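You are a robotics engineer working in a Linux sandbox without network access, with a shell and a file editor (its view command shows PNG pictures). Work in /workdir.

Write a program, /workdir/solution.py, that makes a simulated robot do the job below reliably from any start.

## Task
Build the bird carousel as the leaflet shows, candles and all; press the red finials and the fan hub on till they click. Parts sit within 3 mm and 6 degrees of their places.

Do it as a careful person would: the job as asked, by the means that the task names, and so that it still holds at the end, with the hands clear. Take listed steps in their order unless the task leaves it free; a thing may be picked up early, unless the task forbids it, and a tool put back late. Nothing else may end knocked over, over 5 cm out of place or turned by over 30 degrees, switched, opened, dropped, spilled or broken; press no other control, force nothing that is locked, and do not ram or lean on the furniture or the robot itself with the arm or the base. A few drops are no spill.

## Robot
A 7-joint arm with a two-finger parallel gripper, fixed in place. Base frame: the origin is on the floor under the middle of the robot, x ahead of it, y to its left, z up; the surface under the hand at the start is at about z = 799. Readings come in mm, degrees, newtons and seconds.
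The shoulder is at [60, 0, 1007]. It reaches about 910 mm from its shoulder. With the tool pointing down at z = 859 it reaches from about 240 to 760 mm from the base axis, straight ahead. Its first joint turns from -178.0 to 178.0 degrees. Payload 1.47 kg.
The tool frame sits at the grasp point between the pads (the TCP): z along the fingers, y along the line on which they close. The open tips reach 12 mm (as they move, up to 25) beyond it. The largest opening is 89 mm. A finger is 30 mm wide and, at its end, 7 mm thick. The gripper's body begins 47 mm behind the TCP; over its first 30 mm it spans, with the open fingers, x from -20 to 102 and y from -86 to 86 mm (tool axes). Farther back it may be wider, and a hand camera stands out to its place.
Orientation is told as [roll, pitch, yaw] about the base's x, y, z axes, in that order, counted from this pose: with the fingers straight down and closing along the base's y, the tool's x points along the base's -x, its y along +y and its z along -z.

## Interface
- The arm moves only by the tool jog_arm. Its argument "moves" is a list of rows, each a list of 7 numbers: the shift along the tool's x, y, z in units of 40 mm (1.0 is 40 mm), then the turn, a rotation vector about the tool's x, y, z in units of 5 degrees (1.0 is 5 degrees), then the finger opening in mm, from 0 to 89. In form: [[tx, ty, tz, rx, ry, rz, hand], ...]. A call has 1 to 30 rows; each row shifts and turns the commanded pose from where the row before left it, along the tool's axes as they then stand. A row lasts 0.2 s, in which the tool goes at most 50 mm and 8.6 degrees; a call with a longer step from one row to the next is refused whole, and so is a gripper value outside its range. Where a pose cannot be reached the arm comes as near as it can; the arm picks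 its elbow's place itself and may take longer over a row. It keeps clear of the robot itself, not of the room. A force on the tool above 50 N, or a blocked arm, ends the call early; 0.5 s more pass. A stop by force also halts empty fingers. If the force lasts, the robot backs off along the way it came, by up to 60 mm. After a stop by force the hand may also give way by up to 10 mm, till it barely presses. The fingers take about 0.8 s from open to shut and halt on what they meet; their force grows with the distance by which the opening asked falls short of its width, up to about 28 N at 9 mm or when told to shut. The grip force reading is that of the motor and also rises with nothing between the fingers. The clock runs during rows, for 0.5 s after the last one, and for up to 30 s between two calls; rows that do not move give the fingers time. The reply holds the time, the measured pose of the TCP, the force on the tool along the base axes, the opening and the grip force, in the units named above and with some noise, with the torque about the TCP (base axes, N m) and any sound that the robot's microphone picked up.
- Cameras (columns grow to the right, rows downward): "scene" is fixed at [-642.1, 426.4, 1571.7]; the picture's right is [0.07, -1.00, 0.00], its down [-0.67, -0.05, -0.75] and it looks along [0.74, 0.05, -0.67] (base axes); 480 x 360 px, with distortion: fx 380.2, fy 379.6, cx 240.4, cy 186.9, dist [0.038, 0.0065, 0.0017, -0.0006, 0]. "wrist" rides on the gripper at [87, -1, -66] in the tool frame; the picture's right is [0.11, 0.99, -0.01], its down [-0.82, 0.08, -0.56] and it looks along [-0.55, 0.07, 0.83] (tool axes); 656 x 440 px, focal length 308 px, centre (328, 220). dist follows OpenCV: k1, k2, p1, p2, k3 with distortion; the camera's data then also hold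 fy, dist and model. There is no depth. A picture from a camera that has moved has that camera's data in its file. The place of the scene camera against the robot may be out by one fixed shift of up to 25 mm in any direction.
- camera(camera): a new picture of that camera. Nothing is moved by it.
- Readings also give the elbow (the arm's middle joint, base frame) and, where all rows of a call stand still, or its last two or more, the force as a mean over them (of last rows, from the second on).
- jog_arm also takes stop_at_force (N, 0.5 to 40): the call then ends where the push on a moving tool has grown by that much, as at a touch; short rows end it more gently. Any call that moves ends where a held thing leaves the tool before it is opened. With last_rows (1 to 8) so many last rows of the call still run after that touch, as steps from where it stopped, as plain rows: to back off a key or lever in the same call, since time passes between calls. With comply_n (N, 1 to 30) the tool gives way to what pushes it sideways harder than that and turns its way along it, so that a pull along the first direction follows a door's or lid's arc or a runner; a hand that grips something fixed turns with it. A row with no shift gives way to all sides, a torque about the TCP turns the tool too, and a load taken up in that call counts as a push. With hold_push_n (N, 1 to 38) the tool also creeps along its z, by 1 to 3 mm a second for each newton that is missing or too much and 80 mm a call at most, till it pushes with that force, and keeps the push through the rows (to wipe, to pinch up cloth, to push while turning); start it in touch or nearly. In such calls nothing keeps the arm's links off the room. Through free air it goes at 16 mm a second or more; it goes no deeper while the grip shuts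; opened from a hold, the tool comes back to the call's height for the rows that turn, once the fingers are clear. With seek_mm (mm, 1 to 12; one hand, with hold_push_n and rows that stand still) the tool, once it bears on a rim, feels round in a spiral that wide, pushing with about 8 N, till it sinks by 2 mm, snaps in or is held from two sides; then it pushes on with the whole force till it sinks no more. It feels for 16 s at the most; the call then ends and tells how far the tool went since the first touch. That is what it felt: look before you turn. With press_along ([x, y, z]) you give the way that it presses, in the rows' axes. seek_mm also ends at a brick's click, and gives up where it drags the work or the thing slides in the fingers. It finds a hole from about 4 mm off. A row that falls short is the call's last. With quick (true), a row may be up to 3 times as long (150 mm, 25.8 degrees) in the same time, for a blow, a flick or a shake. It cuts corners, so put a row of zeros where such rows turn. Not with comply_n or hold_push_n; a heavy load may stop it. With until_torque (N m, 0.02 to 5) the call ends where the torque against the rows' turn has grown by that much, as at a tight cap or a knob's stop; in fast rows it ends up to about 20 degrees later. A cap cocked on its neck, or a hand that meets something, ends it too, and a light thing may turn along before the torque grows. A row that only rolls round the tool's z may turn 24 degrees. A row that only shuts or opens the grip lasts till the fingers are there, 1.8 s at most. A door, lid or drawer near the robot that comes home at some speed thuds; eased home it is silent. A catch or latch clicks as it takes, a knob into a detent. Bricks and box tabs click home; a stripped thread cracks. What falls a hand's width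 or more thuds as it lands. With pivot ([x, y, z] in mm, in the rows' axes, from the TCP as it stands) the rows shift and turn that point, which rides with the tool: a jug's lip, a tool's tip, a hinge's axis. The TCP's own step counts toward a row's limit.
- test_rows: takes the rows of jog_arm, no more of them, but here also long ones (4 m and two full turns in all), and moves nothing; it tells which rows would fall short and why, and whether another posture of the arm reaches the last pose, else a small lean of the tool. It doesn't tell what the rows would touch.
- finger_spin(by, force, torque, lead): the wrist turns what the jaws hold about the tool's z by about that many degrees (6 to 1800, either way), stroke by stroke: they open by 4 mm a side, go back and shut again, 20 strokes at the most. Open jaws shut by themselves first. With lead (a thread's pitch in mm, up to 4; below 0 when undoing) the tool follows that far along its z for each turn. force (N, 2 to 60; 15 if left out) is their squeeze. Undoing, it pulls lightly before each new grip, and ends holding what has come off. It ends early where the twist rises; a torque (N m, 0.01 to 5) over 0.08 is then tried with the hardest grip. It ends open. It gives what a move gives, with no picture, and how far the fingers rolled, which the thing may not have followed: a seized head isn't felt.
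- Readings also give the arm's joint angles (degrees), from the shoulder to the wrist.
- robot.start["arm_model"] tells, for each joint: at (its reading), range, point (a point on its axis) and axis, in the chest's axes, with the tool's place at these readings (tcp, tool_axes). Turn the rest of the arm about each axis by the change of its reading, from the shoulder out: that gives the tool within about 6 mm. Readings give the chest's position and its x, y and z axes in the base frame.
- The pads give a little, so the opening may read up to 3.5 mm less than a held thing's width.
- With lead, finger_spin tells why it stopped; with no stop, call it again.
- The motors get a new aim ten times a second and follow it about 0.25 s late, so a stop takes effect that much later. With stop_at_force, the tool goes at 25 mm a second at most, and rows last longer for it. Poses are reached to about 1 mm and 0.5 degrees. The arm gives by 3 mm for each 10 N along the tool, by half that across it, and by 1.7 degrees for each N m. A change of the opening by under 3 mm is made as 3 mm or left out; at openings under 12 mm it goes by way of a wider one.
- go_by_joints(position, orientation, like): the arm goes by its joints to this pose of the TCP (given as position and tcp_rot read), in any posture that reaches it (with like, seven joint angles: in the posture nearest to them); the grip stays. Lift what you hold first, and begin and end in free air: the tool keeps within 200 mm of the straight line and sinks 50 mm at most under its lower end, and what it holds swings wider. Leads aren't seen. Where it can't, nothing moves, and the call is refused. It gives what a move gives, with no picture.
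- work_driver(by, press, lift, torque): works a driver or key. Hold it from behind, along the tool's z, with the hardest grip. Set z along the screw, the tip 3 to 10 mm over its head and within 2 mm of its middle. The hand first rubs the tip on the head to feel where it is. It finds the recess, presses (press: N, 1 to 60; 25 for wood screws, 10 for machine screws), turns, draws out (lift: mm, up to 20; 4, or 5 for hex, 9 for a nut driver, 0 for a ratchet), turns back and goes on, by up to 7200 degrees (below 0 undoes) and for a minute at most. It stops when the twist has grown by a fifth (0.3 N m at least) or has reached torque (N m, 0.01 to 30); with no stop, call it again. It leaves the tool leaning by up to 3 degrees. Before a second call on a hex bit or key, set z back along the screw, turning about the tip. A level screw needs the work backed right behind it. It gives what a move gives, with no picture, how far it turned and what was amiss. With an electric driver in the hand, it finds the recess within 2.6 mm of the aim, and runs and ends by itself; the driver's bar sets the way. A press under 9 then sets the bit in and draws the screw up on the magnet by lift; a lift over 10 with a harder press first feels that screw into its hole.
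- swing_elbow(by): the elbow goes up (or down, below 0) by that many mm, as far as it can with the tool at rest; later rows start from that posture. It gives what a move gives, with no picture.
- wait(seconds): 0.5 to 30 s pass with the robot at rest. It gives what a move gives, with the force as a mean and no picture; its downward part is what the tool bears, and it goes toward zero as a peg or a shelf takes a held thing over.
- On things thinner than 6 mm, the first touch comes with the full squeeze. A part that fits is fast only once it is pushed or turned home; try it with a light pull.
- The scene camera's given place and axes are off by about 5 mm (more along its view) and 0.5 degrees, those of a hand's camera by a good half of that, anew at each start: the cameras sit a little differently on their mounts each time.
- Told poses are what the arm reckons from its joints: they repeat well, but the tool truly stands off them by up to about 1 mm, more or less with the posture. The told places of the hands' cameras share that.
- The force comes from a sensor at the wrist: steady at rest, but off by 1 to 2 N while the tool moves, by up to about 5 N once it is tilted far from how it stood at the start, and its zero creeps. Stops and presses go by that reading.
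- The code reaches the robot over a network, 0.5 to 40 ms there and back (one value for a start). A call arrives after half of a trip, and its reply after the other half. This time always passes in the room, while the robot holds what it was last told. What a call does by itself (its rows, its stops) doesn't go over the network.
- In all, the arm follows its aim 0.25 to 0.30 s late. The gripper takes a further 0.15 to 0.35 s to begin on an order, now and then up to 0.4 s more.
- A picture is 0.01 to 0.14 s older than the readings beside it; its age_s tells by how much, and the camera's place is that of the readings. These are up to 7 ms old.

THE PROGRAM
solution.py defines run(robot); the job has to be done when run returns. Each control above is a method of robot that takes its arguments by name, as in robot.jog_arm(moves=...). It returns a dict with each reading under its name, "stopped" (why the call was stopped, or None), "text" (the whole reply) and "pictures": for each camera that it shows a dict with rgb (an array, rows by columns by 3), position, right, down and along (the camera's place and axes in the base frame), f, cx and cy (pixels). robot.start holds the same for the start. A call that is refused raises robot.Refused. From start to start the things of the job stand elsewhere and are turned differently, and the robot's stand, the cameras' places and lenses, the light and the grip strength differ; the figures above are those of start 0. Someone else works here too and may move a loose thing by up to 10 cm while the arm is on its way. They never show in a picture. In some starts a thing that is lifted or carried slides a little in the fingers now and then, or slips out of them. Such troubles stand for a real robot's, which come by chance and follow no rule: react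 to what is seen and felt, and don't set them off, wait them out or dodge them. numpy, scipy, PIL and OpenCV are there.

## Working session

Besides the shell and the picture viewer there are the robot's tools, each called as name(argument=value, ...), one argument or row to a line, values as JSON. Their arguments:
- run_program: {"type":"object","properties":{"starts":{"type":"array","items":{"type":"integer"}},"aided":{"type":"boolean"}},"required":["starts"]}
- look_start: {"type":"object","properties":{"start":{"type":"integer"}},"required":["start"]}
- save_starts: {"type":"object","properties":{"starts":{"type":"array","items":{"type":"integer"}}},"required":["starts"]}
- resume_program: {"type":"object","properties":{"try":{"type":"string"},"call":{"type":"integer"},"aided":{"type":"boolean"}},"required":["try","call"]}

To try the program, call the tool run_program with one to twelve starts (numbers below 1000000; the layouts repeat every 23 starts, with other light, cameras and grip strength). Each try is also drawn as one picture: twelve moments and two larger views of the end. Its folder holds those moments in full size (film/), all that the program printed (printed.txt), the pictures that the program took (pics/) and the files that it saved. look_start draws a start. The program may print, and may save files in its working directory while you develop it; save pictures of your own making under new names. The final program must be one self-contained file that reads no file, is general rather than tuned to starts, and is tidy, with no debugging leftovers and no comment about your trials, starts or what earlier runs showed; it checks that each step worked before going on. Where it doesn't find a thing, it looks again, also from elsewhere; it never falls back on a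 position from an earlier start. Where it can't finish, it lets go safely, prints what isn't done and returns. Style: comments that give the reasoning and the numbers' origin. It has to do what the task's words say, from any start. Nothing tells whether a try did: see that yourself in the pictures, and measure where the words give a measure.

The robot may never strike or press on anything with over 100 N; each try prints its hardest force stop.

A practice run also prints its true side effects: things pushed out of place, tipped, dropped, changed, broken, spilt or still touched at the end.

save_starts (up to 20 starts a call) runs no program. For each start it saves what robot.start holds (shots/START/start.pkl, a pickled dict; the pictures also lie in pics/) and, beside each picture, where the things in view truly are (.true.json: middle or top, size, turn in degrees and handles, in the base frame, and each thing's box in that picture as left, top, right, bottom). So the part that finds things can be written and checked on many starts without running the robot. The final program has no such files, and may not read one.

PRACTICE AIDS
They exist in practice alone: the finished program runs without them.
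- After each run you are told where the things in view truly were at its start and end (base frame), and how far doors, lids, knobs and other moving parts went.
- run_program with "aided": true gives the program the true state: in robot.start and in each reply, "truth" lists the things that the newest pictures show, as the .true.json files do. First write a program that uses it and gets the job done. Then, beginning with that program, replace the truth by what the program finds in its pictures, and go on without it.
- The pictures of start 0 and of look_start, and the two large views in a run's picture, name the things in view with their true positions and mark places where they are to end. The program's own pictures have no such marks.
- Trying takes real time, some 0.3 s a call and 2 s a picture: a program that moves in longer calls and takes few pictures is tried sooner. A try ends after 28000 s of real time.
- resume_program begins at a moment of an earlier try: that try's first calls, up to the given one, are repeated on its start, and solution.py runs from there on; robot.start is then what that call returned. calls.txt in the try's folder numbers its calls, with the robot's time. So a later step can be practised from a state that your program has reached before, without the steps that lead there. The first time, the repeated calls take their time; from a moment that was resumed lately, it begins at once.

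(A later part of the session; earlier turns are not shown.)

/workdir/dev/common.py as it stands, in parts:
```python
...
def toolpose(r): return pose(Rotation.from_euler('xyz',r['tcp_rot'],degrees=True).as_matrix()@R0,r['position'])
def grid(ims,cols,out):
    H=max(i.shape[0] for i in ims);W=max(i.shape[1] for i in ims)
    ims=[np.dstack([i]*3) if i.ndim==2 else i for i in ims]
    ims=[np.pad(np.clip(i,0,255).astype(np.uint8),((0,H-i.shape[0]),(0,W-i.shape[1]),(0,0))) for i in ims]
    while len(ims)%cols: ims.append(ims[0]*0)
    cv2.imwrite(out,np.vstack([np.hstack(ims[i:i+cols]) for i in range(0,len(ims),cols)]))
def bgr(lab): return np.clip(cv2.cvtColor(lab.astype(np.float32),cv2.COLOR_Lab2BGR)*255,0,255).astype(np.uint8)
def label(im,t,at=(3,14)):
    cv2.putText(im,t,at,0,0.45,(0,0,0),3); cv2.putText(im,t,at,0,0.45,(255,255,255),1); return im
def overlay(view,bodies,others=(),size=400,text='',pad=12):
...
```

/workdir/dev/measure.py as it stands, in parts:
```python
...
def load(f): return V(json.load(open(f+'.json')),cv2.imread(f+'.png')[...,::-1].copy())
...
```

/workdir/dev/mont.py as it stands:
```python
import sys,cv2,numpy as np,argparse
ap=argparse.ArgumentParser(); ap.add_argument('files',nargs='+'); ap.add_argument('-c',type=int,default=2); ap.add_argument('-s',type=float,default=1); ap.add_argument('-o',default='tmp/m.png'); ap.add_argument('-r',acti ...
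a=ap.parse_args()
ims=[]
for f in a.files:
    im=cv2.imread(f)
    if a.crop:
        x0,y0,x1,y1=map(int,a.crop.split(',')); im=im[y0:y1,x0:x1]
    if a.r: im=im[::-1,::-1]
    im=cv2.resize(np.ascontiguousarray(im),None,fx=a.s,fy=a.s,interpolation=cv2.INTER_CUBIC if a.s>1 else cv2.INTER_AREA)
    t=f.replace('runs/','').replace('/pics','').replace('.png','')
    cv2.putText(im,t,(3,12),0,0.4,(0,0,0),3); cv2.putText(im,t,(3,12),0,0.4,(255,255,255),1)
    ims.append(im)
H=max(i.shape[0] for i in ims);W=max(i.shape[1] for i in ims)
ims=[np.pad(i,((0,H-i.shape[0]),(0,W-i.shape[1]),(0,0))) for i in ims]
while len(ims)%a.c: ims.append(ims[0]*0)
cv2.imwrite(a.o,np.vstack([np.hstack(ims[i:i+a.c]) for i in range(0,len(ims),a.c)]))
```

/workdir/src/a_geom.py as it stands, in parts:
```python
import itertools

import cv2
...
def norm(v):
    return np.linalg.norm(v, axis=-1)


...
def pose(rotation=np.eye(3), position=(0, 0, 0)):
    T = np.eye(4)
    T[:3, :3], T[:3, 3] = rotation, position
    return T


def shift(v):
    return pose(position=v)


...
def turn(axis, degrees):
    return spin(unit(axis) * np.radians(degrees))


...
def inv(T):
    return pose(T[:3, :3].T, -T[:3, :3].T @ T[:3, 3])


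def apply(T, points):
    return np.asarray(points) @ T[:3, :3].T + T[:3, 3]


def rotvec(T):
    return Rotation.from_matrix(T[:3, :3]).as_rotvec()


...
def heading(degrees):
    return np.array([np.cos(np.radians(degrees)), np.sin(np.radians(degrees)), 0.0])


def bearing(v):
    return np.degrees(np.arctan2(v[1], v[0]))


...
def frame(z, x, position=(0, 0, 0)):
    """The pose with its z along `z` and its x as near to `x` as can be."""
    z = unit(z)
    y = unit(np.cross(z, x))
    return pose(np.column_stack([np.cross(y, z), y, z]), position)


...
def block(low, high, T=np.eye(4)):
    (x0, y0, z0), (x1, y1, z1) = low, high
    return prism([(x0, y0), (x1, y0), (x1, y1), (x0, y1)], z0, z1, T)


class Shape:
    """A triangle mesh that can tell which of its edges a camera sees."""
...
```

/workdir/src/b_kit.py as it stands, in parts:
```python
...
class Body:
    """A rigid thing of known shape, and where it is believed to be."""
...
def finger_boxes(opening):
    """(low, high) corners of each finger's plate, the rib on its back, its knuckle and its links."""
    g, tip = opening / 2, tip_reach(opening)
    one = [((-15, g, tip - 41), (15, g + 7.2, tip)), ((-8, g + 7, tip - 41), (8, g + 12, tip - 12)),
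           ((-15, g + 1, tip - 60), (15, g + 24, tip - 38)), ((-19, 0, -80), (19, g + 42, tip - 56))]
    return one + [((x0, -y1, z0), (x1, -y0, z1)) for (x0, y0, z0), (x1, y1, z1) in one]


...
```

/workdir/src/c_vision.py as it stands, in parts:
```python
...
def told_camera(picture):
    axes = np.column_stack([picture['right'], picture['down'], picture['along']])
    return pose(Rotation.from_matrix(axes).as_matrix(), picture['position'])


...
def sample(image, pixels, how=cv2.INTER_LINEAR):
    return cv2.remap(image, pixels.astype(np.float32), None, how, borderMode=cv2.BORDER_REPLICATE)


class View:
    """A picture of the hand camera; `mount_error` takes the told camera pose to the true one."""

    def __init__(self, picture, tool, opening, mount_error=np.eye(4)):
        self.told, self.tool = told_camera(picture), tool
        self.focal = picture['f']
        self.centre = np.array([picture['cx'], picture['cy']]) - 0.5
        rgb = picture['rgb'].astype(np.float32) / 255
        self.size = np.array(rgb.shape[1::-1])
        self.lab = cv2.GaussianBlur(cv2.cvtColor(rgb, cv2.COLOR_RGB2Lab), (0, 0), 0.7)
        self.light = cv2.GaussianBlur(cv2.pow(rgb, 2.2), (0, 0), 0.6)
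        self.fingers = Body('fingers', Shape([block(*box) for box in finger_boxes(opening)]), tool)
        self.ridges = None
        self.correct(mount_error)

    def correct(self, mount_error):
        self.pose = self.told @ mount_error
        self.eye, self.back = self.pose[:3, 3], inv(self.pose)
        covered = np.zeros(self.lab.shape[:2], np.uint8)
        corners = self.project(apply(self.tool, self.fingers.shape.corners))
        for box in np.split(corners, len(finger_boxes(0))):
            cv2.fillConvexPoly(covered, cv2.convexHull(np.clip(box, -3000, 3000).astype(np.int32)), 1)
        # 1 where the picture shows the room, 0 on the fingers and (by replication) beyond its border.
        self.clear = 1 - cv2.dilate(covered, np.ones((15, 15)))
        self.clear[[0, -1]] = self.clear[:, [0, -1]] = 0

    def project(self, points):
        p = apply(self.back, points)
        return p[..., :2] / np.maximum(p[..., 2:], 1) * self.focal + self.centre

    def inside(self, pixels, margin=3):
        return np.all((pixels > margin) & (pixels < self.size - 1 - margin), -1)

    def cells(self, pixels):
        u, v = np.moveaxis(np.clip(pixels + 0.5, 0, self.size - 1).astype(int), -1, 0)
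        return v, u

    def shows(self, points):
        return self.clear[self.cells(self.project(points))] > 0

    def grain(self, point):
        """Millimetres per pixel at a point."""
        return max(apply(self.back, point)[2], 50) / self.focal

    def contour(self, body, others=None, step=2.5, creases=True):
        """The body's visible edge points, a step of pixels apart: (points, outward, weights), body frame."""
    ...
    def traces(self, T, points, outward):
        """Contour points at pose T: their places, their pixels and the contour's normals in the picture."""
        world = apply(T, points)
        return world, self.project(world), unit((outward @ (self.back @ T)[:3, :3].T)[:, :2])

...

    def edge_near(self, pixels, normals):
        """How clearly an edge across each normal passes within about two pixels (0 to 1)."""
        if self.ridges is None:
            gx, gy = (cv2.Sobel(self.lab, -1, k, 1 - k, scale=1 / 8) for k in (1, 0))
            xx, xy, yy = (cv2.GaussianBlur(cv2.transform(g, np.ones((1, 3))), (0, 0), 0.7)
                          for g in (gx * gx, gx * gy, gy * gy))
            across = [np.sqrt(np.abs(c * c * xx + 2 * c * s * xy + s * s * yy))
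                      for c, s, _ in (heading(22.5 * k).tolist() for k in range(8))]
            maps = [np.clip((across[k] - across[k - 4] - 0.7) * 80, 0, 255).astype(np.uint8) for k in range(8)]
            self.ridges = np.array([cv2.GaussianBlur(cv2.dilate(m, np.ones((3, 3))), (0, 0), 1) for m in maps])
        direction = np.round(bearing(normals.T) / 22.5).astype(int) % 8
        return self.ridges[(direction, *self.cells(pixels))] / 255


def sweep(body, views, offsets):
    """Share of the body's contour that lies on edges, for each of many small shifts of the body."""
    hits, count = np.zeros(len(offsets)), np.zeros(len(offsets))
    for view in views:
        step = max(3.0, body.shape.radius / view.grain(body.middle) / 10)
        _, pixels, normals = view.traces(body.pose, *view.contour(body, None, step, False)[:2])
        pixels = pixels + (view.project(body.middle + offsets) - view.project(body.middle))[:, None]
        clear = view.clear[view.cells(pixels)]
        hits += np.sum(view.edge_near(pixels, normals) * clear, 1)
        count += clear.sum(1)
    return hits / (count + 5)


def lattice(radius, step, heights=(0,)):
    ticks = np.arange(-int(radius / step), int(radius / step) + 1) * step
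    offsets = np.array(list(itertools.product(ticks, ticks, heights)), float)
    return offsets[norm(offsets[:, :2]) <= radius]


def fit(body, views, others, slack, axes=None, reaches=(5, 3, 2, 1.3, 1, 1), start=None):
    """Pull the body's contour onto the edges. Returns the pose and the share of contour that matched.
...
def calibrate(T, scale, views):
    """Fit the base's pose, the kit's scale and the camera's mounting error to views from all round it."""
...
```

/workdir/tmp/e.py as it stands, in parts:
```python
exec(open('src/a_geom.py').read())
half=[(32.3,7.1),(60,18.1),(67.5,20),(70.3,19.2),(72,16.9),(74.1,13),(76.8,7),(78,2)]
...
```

```bash
cd /workdir && ls runs/005_start0/pics runs/004_start0/pics runs/003_start9/pics | head -100; ls runs/009_start4; python3 -c "
import json
print(json.dumps(json.load(open('shots/4/pics/000_scene.true.json')))[:3000])"; python3 -c "
import pickle
d=pickle.load(open('/workdir/shots/0/start.pkl','rb'))
print(d.keys()); print(d['arm_model'])"
```

```text
runs/003_start9/pics:
000_scene.json
000_scene.png
000_wrist.json
000_wrist.png

runs/004_start0/pics:
000_scene.json
000_scene.png
000_wrist.json
000_wrist.png
005_wrist.json
005_wrist.png
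007_wrist.json
007_wrist.png
009_wrist.json
009_wrist.png
012_wrist.json
012_wrist.png
014_wrist.json
014_wrist.png
016_wrist.json
016_wrist.png
018_wrist.json
018_wrist.png
020_scene.json
020_scene.png

runs/005_start0/pics:
000_scene.json
000_scene.png
000_wrist.json
000_wrist.png
005_wrist.json
005_wrist.png
007_wrist.json
007_wrist.png
009_wrist.json
009_wrist.png
014_wrist.json
014_wrist.png
019_wrist.json
019_wrist.png
024_wrist.json
024_wrist.png
029_wrist.json
029_wrist.png
034_wrist.json
034_wrist.png
039_wrist.json
039_wrist.png
044_wrist.json
044_wrist.png
049_wrist.json
049_wrist.png
054_wrist.json
054_wrist.png
059_wrist.json
059_wrist.png
064_wrist.json
064_wrist.png
068_wrist.json
068_wrist.png
074_wrist.json
074_wrist.png
079_wrist.json
079_wrist.png
083_wrist.json
083_wrist.png
088_wrist.json
088_wrist.png
093_wrist.json
093_wrist.png
098_wrist.json
098_wrist.png
103_wrist.json
103_wrist.png
107_wrist.json
107_wrist.png
112_wrist.json
112_wrist.png
117_wrist.json
117_wrist.png
122_wrist.json
122_wrist.png
calls.txt
film
film.png
pics
printed.txt
solution.py
survey.pkl
{"time_s": 0.0, "things": [{"name": "carousel turntable", "centre": [742.0, 261.0, 890.0], "size": [90.0, 90.0, 162.0], "yaw": -107.0, "tilt": 0, "foot_top_z": [809.0, 971.0], "box": [301, 82, 321, 120]}, {"name": "little blue bird", "centre": [668.0, 39.0, 830.0], "size": [47.0, 18.0, 42.0], "yaw": 119.0, "tilt": 0, "foot_top_z": [809.0, 851.0], "box": [363, 122, 373, 132]}, {"name": "little blue bird", "centre": [588.0, 318.0, 830.0], "size": [47.0, 18.0, 42.0], "yaw": 80.0, "tilt": 0, "foot_top_z": [809.0, 851.0], "box": [292, 127, 304, 137]}, {"name": "turned pillar", "centre": [562.0, 233.0, 882.0], "size": [17.0, 17.0, 136.0], "yaw": -73.0, "tilt": 0, "foot_top_z": [814.0, 951.0], "box":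 [318, 108, 326, 139]}, {"name": "turned pillar", "centre": [597.0, 195.0, 882.0], "size": [17.0, 17.0, 136.0], "yaw": 122.0, "tilt": 0, "foot_top_z": [814.0, 951.0], "box": [326, 104, 336, 135]}, {"name": "bridge bar", "centre": [469.0, 131.0, 815.0], "size": [170.0, 24.0, 12.0], "yaw": -76.0, "tilt": 0, "foot_top_z": [809.0, 821.0], "box": [325, 150, 373, 159]}, {"name": "fan vane", "centre": [22.0, 423.0, 825.0], "size": [89.0, 38.0, 33.0], "yaw": -22.0, "tilt": 28, "foot_top_z": [801.0, 850.0], "box": [247, 221, 269, 248]}, {"name": "fan vane", "centre": [105.0, 530.0, 832.0], "size": [89.0, 38.0, 33.0], "yaw": 127.0, "tilt": 0, "foot_top_z": [815.0, 848.0], "box": [212, 199, 239, 213]}, {"name": "fan vane", "centre": [129.0, 594.0, 816.0], "size": [89.0, 38.0, 33.0], "yaw": 15.0, "tilt": 37, "foot_top_z": [783.0, 848.0], "box": [204, 196, 211, 203]}, {"name": "fan vane", "centre": [255.0, 591.0, 821.0], "size": [89.0, 38.0, 33.0], "yaw": 125.0, "tilt": 168, "foot_top_z": [802.0, 841.0], "box": [202, 171, 228, 184]}, {"name": "fan vane", "centre": [334.0, 477.0, 816.0], "size": [89.0, 38.0, 33.0], "yaw": 126.0, "tilt": 37, "foot_top_z": [783.0, 848.0], "box": [239, 161, 262, 176]}, {"name": "fan vane", "centre": [240.0, 479.0, 832.0], "size": [89.0, 38.0, 33.0], "yaw": -53.0, "tilt": 0, "foot_top_z": [815.0, 848.0], "box": [235, 172, 260, 187]}, {"name": "little red candle", "centre": [524.0, 198.0, 844.0], "size": [14.0, 14.0, 62.0], "yaw": 122.0, "tilt": 0, "foot_top_z": [813.0, 875.0], "box": [327, 131, 333, 144]}, {"name": "little red candle", "centre": [559.0, 160.0, 844.0], "size": [14.0, 14.0, 62.0], "yaw": -94.0, "tilt": 0, "foot_top_z": [813.0, 875.0], "box": [337, 127, 343, 140]}, {"name": "little red candle", "centre": [594.0, 122.0, 844.0], "size": [14.0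, 14.0, 62.0], "yaw": -72.0, "tilt": 0, "foot_top_z": [813.0, 875.0], "box": [346, 123, 352, 136]}, {"name": "little red candle", "centre": [632.0, 157.0, 844.0], "size": [14.0, 14.0, 62.0], "yaw": -90.0, "tilt": 0, "foot_top_z": [813.0, 875.0], "box": [336, 118, 342, 131]}]}
dict_keys(['stopped', 'text', 'time', 'position', 'tcp_rot', 'ft_force', 'torque', 'finger_gap', 'finger_force', 'joint angles', 'elbow', 'chest position', 'chest axes', 'pictures', 'arm_model'])
{'at': [46.56, -10.48, 2.12, 104.03, 0.38, 86.39, -131.38], 'range': [[-175.0, 175.0], [-116.0, 118.0], [-175.0, 175.0], [-3.0, 181.0], [-175.0, 175.0], [-95.0, 178.0], [-175.0, 175.0]], 'point': [[60.0, 0.0, 0.0], [60.0, 0.0, 0.0], [23.4, -38.7, 288.1], [57.4, 0.1, 297.7], [286.2, 260.5, 353.8], [286.2, 260.5, 353.8], [336.5, 317.6, 256.8]], 'axis': [[0.0, 0.0, 1.0], [-0.7261, 0.6876, 0.0], [-0.125, -0.132, 0.9833], [-0.7506, 0.6608, -0.0067], [0.6598, 0.7489, -0.062], [-0.7503, 0.6611, -0.0002], [0.0007, 0.0005, -1.0]], 'slides': [False, False, False, False, False, False, False], 'tcp': [336.6, 317.7, 107.0], 'tool_axes': [[-1.0, 0.0001, -0.0007], [0.0001, 1.0, 0.0005], [0.0007, 0.0005, -1.0]]}
```

View /workdir/start0/pics/000_wrist.png

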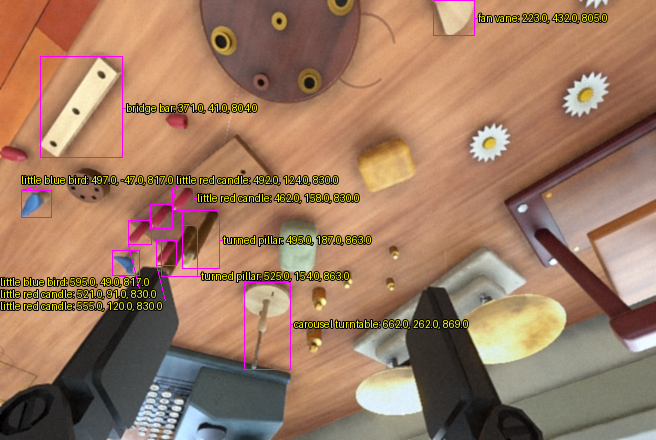

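```bash
cd /workdir && python3 dev/mont.py -c 4 -s 0.7 -r $(ls runs/009_start4/pics/*_wrist.png | tail -11) -o tmp/m.png && cat runs/009_start4/printed.txt | head; cat runs/009_start4/calls.txt | head -8
```

```text
1 1.1 s jog_arm
2 4.6 s go_by_joints
3 4.6 s camera
4 6.2 s jog_arm
5 6.2 s camera
6 7.9 s jog_arm
7 7.9 s camera
8 9.5 s jog_arm
```

View /workdir/tmp/m.png

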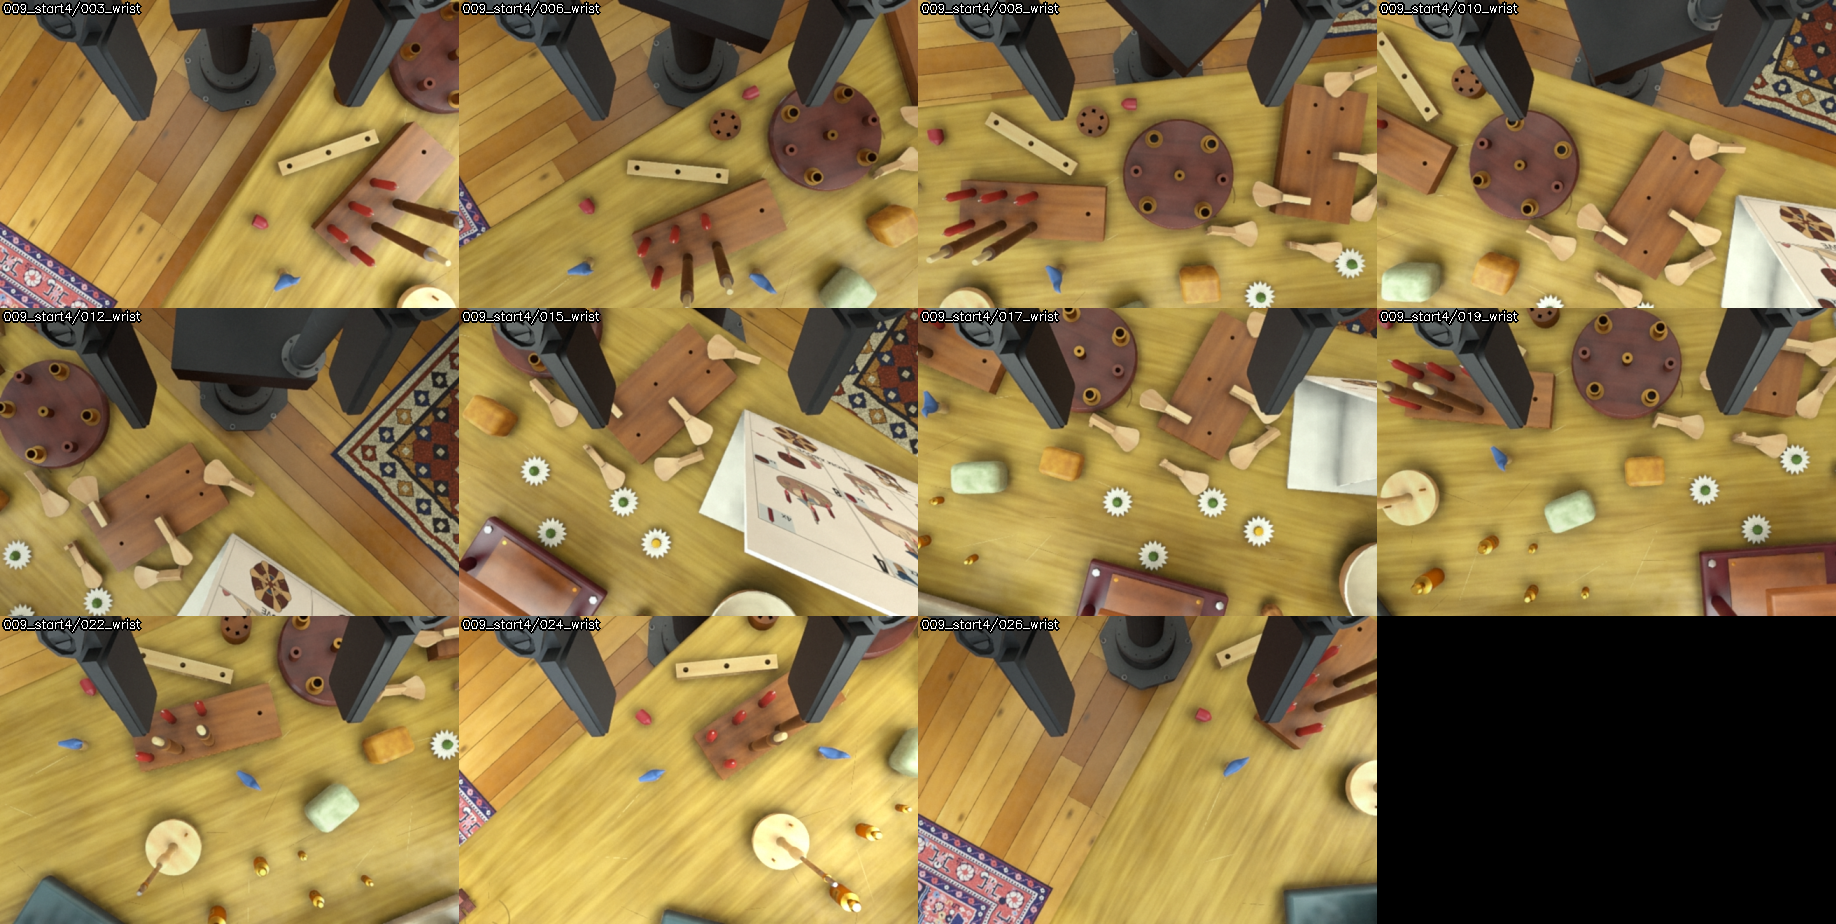

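```bash
cd /workdir && cat >> dev/common.py <<'E'
KIND={'carousel turntable':'turntable','little blue bird':'bird','turned pillar':'pillar','bridge bar':'bridge','fan vane':'vane','little red candle':'candle'}
def survey(s):
    log=pickle.load(open(sorted(glob.glob(f'/workdir/runs/0[01]?_start{s}/survey.pkl'))[-1],'rb'))
    views=[View(l['pic'],toolpose(l['read']),89) for l in log]
    th={}
    for l in log:
        tr=l['truth'] or []
        if isinstance(tr,dict): tr=tr.get('things',[])
        for t in tr: th[(t['name'],tuple(np.round(np.array(t.get('centre',t.get('top',[0,0,0])))/8)))]=t
    return views,list(th.values())
E
cat > tmp/t.py <<'E'
exec(open('/workdir/dev/common.py').read())
import collections
for s in (0,4,7,16):
    v,th=survey(s)
    print(s,collections.Counter(t['name'] for t in th))
for t in th:
    if t['name'] not in KIND: print(t)
E
python3 tmp/t.py
```

```text
0 Counter({'fan vane': 6, 'little red candle': 4, 'little blue bird': 2, 'turned pillar': 2, 'red finial': 2, 'carousel turntable': 1, 'bridge bar': 1})
4 Counter({'fan vane': 6, 'little red candle': 4, 'little blue bird': 2, 'turned pillar': 2, 'carousel turntable': 1, 'bridge bar': 1})
7 Counter({'fan vane': 6, 'little red candle': 4, 'little blue bird': 2, 'turned pillar': 2, 'carousel turntable': 1, 'bridge bar': 1, 'red finial': 1})
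16 Counter({'fan vane': 6, 'little red candle': 4, 'little blue bird': 2, 'turned pillar': 2, 'carousel turntable': 1, 'bridge bar': 1})
```

```bash
cd /workdir && sed -i "s/'little red candle':'candle'}/'little red candle':'candle','red finial':'finial','fan hub':'hub','carousel base':'base'}/" dev/common.py && cat > tmp/t.py <<'E'
exec(open('/workdir/dev/common.py').read())
ims=[]
for s in range(23):
    views,th=survey(s)
    z=[t for t in th if t['name']=='bridge bar'][0]['foot_top_z'][0]
    # table-aligned grid for display
    u=heading(-45); w=heading(45)
    A,B=np.meshgrid(np.arange(-560,640,2.5),np.arange(760,130,-2.5))
    P=A[...,None]*u+B[...,None]*w+[60,0,z+10]
    acc=0;ws=1e-9
    for v in views:
        px=v.project(P); wt=v.clear[v.cells(px)]/(1+norm(P[...,:2]-v.eye[:2])/100)**8
        acc=acc+sample(v.lab,px)*wt[...,None]; ws=ws+wt
    ims.append(label(bgr(acc/ws[...,None]),str(s)))
grid(ims,4,'tmp/m.png')
E
python3 tmp/t.py
```

```text
(no output)
```

View /workdir/tmp/m.png

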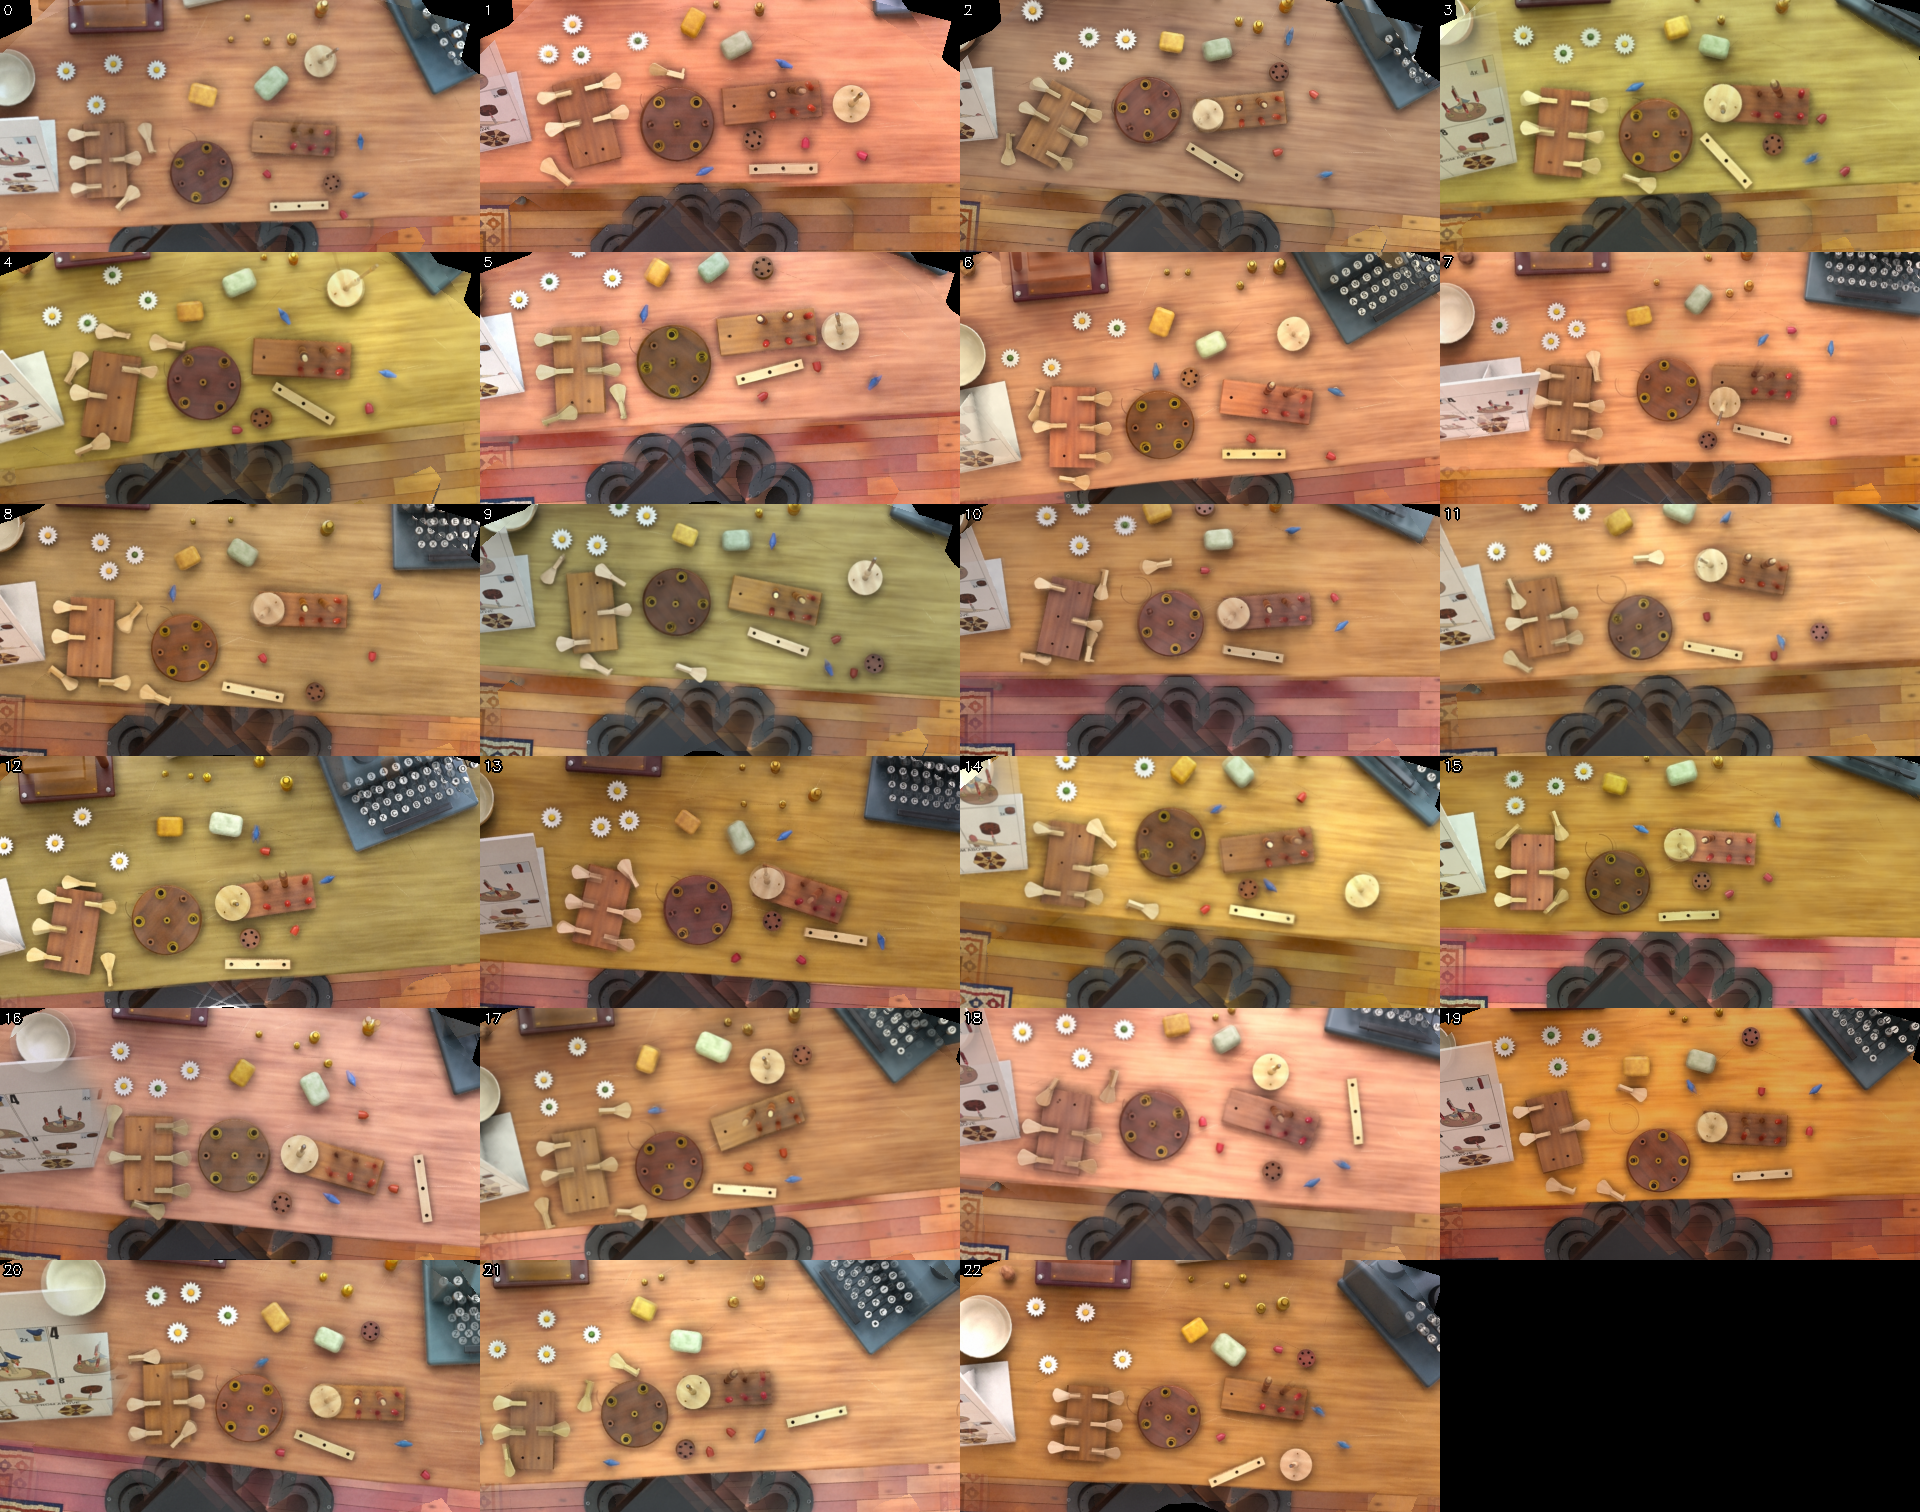

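```bash
cd /workdir && cat > tmp/t.py <<'E'
exec(open('/workdir/dev/common.py').read())
import collections
C=collections.defaultdict(list)
for s in range(23):
    views,th=survey(s)
    for t in th:
        k=KIND.get(t['name'])
        if k is None: print(t['name']); continue
        p=np.array(t['centre']); h=heading(t.get('yaw',0))
        if k=='bridge': p=p+30*h+5*Z
        if k=='turntable':
            if t['tilt']>3: continue
            p=p+heading(t['yaw']+45)*30; p[2]=t['foot_top_z'][0]+24
        if k=='vane':
            if t['tilt']>3: continue
            p=p+25*h+5*Z
        if k=='bird': p=p+5*Z
        c=[v.lab[v.cells(v.project(p))] for v in views if v.shows(p)]
        if c: C[k].append(np.median(c,0))
for k,c in C.items():
    c=np.array(c); L=c[:,0]; ch=norm(c[:,1:]); hue=np.degrees(np.arctan2(c[:,2],c[:,1]))
    q=lambda a:np.percentile(a,[0,5,50,95,100])
    print(k,len(c),'L',q(L),'hue',q(hue),'sat',q(ch/(L+16)))
E
python3 tmp/t.py
```

```text
turntable 22 L [76.17 76.76 82.44 95.82 97.7 ] hue [ 63.47  70.81  90.37 102.36 103.88] sat [0.16 0.17 0.28 0.36 0.39]
bird 46 L [31.83 39.27 51.9  60.62 64.04] hue [-100.77  -98.48  -86.27  -78.22  -73.96] sat [0.29 0.34 0.46 0.6  0.62]
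pillar 46 L [20.21 20.67 26.91 32.9  34.38] hue [42.71 43.56 50.38 64.35 64.85] sat [0.46 0.59 0.69 0.82 0.9 ]
bridge 23 L [72.93 74.66 84.95 95.19 95.52] hue [ 67.48  70.74  89.2  100.88 101.24] sat [0.19 0.2  0.3  0.38 0.43]
vane 87 L [59.43 64.01 77.87 90.46 94.03] hue [ 60.97  63.67  82.68  95.39 102.13] sat [0.19 0.21 0.31 0.42 0.46]
candle 92 L [24.81 27.18 33.16 40.15 46.13] hue [18.65 22.97 36.13 43.01 46.  ] sat [0.77 0.84 1.02 1.18 1.24]
finial 7 L [42.71 42.87 47.63 58.42 61.16] hue [16.99 16.99 26.5  35.25 36.34] sat [0.67 0.68 0.82 0.97 0.98]
```

```bash
cd /workdir && python3 - <<'E'
import re
p='src/c_vision.py'; s=open(p).read()
old=s[s.index("    def __init__(self, picture, tool"):s.index("    def project(self, points)")]
new='''    def __init__(self, picture, tool, opening, mount_error=np.eye(4)):
        self.told, self.tool = told_camera(picture), tool
        self.focal = picture['f']
        self.centre = np.array([picture['cx'], picture['cy']]) - 0.5
        rgb = picture['rgb'].astype(np.float32) / 255
        self.size = np.array(rgb.shape[1::-1])
        self.lab = cv2.GaussianBlur(cv2.cvtColor(rgb, cv2.COLOR_RGB2Lab), (0, 0), 0.7)
        self.light = cv2.GaussianBlur(cv2.pow(rgb, 2.2), (0, 0), 0.6)
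        self.fingers = Body('fingers', Shape([block(*box) for box in finger_boxes(opening)]), tool)
        self.correct(mount_error)

    def correct(self, mount_error):
        self.pose = self.told @ mount_error
        self.eye, self.back = self.pose[:3, 3], inv(self.pose)
        covered = np.zeros(self.lab.shape[:2], np.uint8)
        corners = self.project(apply(self.tool, self.fingers.shape.corners))
        for box in np.split(corners, len(finger_boxes(0))):
            cv2.fillConvexPoly(covered, cv2.convexHull(np.clip(box, -3000, 3000).astype(np.int32)), 1)
        # 1 where the picture shows the room, 0 on the fingers and (by replication) beyond its border.
        self.clear = 1 - cv2.dilate(covered, np.ones((15, 15)))
        self.clear[[0, -1]] = self.clear[:, [0, -1]] = 0

'''
s=s.replace(old,new)
old=s[s.index("    def edge_near(self, pixels, normals)"):s.index("def sweep(")]
new='''    @functools.cached_property
    def ridges(self):
        """For eight directions, how clearly an edge across it passes near each pixel (0 to 255)."""
        gx, gy = (cv2.Sobel(self.lab, -1, k, 1 - k, scale=1 / 8) for k in (1, 0))
        xx, xy, yy = (cv2.GaussianBlur(cv2.transform(g, np.ones((1, 3))), (0, 0), 0.7)
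                      for g in (gx * gx, gx * gy, gy * gy))
        across = [np.sqrt(np.abs(c * c * xx + 2 * c * s * xy + s * s * yy))
                  for c, s, _ in (heading(22.5 * k).tolist() for k in range(8))]
        maps = [np.clip((across[k] - across[k - 4] - 0.7) * 80, 0, 255).astype(np.uint8) for k in range(8)]
        return np.array([cv2.GaussianBlur(cv2.dilate(m, np.ones((3, 3))), (0, 0), 1) for m in maps])

    def stencil(self, body):
        """A few dozen pixels on the body's contour, and the direction of each for `ridges`."""
        step = max(2.0, body.shape.radius / self.grain(body.middle) / 10)
        _, pixels, normals = self.traces(body.pose, *self.contour(body, None, step, False)[:2])
        return pixels, np.round(bearing(normals.T) / 22.5).astype(int) % 8


class Chart(View):
    """Pictures laid together on a level plane, as if seen from far above."""

    CELL = 2.0

    def __init__(self, views, middle, radius):
        far = 1e5
        self.pose = frame(-Z, X, middle + far * Z)
        self.eye, self.back, self.focal = self.pose[:3, 3], inv(self.pose), far / self.CELL
        half = int(radius / self.CELL)
        self.centre, self.size = np.full(2, half), np.full(2, 2 * half + 1)
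        self.plane = np.array([X * self.CELL, -Y * self.CELL, middle + half * self.CELL * (Y - X)])
        self.views = views
        total, weights = 0, 1e-12
        for view in views:
            # The most nearly upright view of each spot is least wrong for things off the plane.
            du, dv = np.float32((np.arange(self.size[0]) - self.project(view.eye)[:, None]) * self.CELL / 100)
            weight = self.lay(view, view.clear) * cv2.pow(1 + du ** 2 + dv[:, None] ** 2, -4)
            total, weights = total + self.lay(view, view.lab) * weight[..., None], weights + weight
        self.lab, self.clear = total / weights[..., None], np.uint8(weights > 1e-11)

    def places(self, u, v):
        return np.stack([u, v, np.ones_like(u)], -1) @ self.plane

    def lay(self, view, image):
        """An image of the view's, as it falls on the chart's plane."""
        rays = self.plane @ view.back[:3, :3].T + np.outer(Z, view.back[:3, 3])
        lens = np.array([view.focal * X, view.focal * Y, [*view.centre, 1]])
        return cv2.warpPerspective(image, (rays @ lens).T, tuple(self.size.tolist()),
                                   flags=cv2.INTER_LINEAR | cv2.WARP_INVERSE_MAP)

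    def scan(self, body):
        """Share of the contour on edges, with the body's middle moved to each pixel in turn."""
        pixels, directions = self.stencil(body)
        n = self.size[0]
        total = np.zeros((n, n), np.uint16)
        for (u, v), k in zip(np.round(pixels - self.project(body.middle)).astype(int), directions):
            total[max(-v, 0):n - v, max(-u, 0):n - u] += self.ridges[k, max(v, 0):n + v, max(u, 0):n + u]
        return total / np.float32(255 * len(pixels))


'''
s=s.replace(old,new)
old=s[s.index("        step = max(3.0, body.shape.radius"):s.index("        count += clear.sum(1)")]
new='''        pixels, directions = view.stencil(body)
        cells = view.cells(pixels + (view.project(body.middle + offsets) - view.project(body.middle))[:, None])
        clear = view.clear[cells]
        hits += np.sum(view.ridges[(directions, *cells)] * clear, 1) / 255
'''
s=s.replace(old,new)
open(p,'w').write(s)
p='src/a_geom.py'; s=open(p).read(); s=s.replace("import itertools\n","import functools\nimport itertools\n"); open(p,'w').write(s)
E
cat > src/d_find.py <<'E'


# ---------------------------------------------------------------------------------------------
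# Finding things
# ---------------------------------------------------------------------------------------------

# Wide bounds on lightness, hue and saturation (Lab). Colours shift with the light and the camera,
# and the table may share them, so they only rule places out; the edges decide.
PALE = ((45, 48, 0.08), (101, 115, 0.54))
DARK = ((8, 5, 0.2), (58, 90, 1.1))
RED = ((15, 0, 0.58), (68, 52, 2))
BLUE = ((20, -120, 0.2), (80, -55, 1))
BROWN = ((25, 5, 0.2), (78, 95, 1))
COLOURS = {'base': DARK, 'turntable': PALE, 'bird': BLUE, 'candle': RED, 'pillar': DARK, 'bridge': PALE,
           'finial': RED, 'hub': DARK, 'vane': PALE, 'rack': BROWN, 'board': BROWN}


def coloured(lab, bounds):
    light, a, b = np.moveaxis(lab, -1, 0)
    tone = np.stack([light, bearing((a, b)), np.hypot(a, b) / (light + 16)], -1)
    return np.all((tone > bounds[0]) & (tone < bounds[1]), -1)


def peaks(score, spacing, count):
    """(u, v) of the highest local maxima of a map, the highest first."""
    v, u = np.nonzero((score >= cv2.dilate(score, np.ones((2 * spacing + 1,) * 2))) & (score > 0.2))
    return np.c_[u, v][np.argsort(-score[v, u])[:count]]


def nearest_views(views, point, count):
    showing = [view for view in views if view.inside(view.project(point))]
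    return sorted(showing, key=lambda view: norm(view.eye - point) + 200 * (not view.shows(point)))[:count]


def find_base(views, middle, radius):
    """The base's pose, the kit's scale, the camera's mounting error, and how well they fit."""
    chart = Chart(views, middle + PLATE_TOP * Z, radius)
    dark = cv2.blur(np.float32(coloured(chart.lab, DARK)), (55, 55))
    discs = {scale: chart.scan(Body('base', Shape(SOLIDS['base'][:1], scale), shift(middle))) * dark
             for scale in np.arange(0.88, 1.14, 0.03)}
    guesses = []
    for u, v in peaks(np.max(list(discs.values()), 0), 30, 3):
        scale = max(discs, key=lambda k: discs[k][v, u])
        shape, place = Shape(SOLIDS['base'], scale), chart.places(u, v) - PLATE_TOP * Z
        near, offsets = nearest_views(views, place, 4), lattice(4, 2, range(-21, 22, 3))
        for yaw in range(0, 180, 4):
            scores = sweep(Body('base', shape, shift(place) @ turn(Z, yaw)), near, offsets)
            guesses.append((scores.max(), shift(place + offsets[scores.argmax()]) @ turn(Z, yaw), scale))
    _, T, scale = max(guesses, key=lambda guess: guess[0])
    return calibrate(T, scale, nearest_views(views, T[:3, 3], 8))
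E
cat > tmp/t.py <<'E'
exec(open('/workdir/dev/common.py').read())
ims=[];out={}
for s in range(23):
    views,th=survey(s)
    br=[t for t in th if t['name']=='bridge bar'][0]
    t0=time.time()
    T,sc,err,m=find_base(views,np.array([380,320,799.]),300)
    out[s]=(T,sc,err)
    print(s,T[:3,3],br['foot_top_z'][0],'scale %.3f %.3f'%(sc,br['size'][0]/158),err[:3,3],np.degrees(rotvec(err)),'m %.2f t %.1f'%(m,time.time()-t0))
    ims.append(overlay(nearest_views(views,T[:3,3],1)[0],[Body('base',Shape(SOLIDS['base'],sc),T)],size=250,text=str(s)))
grid(ims,8,'tmp/m.png'); pickle.dump(out,open('tmp/bases.pkl','wb'))
E
python3 tmp/t.py
```

```text
0 [256.9  276.81 797.58] 799.0 scale 0.932 0.930 [ 1.98 -3.6  -0.81] [ 0.2  -0.04  0.23] m 0.55 t 1.9
1 [332.21 367.51 800.73] 807.0 scale 1.082 1.082 [ 2.78 -2.92  0.15] [-0.24 -0.36  0.46] m 0.54 t 2.1
2 [336.63 405.88 800.63] 800.0 scale 0.969 0.968 [2.18 2.24 1.22] [-0.18 -0.27  0.4 ] m 0.56 t 1.9
3 [342.56 316.67 806.04] 807.0 scale 1.076 1.076 [-1.39 -1.    0.33] [ 0.1  -0.14  0.14] m 0.60 t 2.0
4 [330.24 339.73 808.47] 809.0 scale 1.072 1.076 [-2.94  2.06  0.67] [-0.07  0.62  0.4 ] m 0.58 t 2.2
5 [348.08 401.69 792.14] 795.0 scale 1.084 1.082 [-3.3  -2.49  0.81] [ 0.07 -0.02 -0.25] m 0.62 t 2.3
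6 [248.74 276.92 799.61] 800.0 scale 0.999 1.000 [-0.88 -1.98 -0.82] [-0.27 -0.02  0.17] m 0.61 t 1.9
7 [360.83 291.31 800.79] 807.0 scale 0.932 0.930 [-0.64 -1.5  -0.74] [ 0.03 -0.26 -0.05] m 0.59 t 1.9
8 [273.16 359.09 804.34] 809.0 scale 0.988 0.987 [-1.63 -6.5  -0.05] [-0.19 -0.02 -0.12] m 0.60 t 2.1
9 [371.7  413.82 807.92] 806.0 scale 0.989 0.987 [-1.72  2.92 -0.39] [ 0.04 -0.17  0.01] m 0.56 t 2.2
10 [360.51 349.62 798.98] 805.0 scale 0.961 0.962 [0.49 1.36 0.46] [-0.16 -0.27  0.26] m 0.60 t 2.0
11 [336.5  367.58 792.62] 792.0 scale 0.945 0.943 [-0.93 -2.04 -0.16] [ 0.18 -0.27 -0.34] m 0.57 t 1.9
12 [209.7  349.89 787.95] 793.0 scale 1.025 1.025 [ 1.82 -0.94 -0.27] [0.01 0.32 0.17] m 0.58 t 2.0
13 [314.85 282.79 803.5 ] 802.0 scale 1.005 1.006 [-3.95 -2.2   0.56] [ 0.23  0.17 -0.08] m 0.61 t 1.9
14 [422.4  408.25 810.4 ] 804.0 scale 1.021 1.019 [ 2.65 -0.02  0.74] [ 0.15  0.1  -0.04] m 0.55 t 2.1
15 [286.74 394.93 797.81] 801.0 scale 0.940 0.943 [-1.64  2.52 -0.18] [-0.27 -0.09  0.04] m 0.60 t 1.9
16 [352.57 262.59 813.29] 809.0 scale 1.051 1.051 [-2.58  0.82 -0.3 ] [ 0.14 -0.12 -0.02] m 0.60 t 2.2
17 [259.43 319.88 798.36] 796.0 scale 0.997 1.000 [ 2.41 -0.88  0.  ] [-0.07  0.1  -0.08] m 0.57 t 2.1
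18 [334.91 387.27 802.3 ] 799.0 scale 1.029 1.032 [-2.76  0.49  0.92] [ 0.2  -0.22  0.23] m 0.57 t 2.0
19 [320.58 278.8  792.79] 795.0 scale 0.932 0.930 [ 1.51 -1.14 -1.8 ] [0.02 0.08 0.02] m 0.61 t 2.0
20 [378.41 233.36 790.64] 792.0 scale 0.987 0.987 [-1.58  1.36  0.61] [0.07 0.01 0.14] m 0.59 t 1.9
21 [204.01 386.12 801.01] 796.0 scale 0.960 0.962 [2.38 1.69 0.2 ] [-0.09  0.03 -0.05] m 0.61 t 1.6
22 [294.05 290.02 805.68] 806.0 scale 0.927 0.930 [ 0.14 -1.65  0.18] [ 0.03 -0.06 -0.09] m 0.59 t 2.2
```

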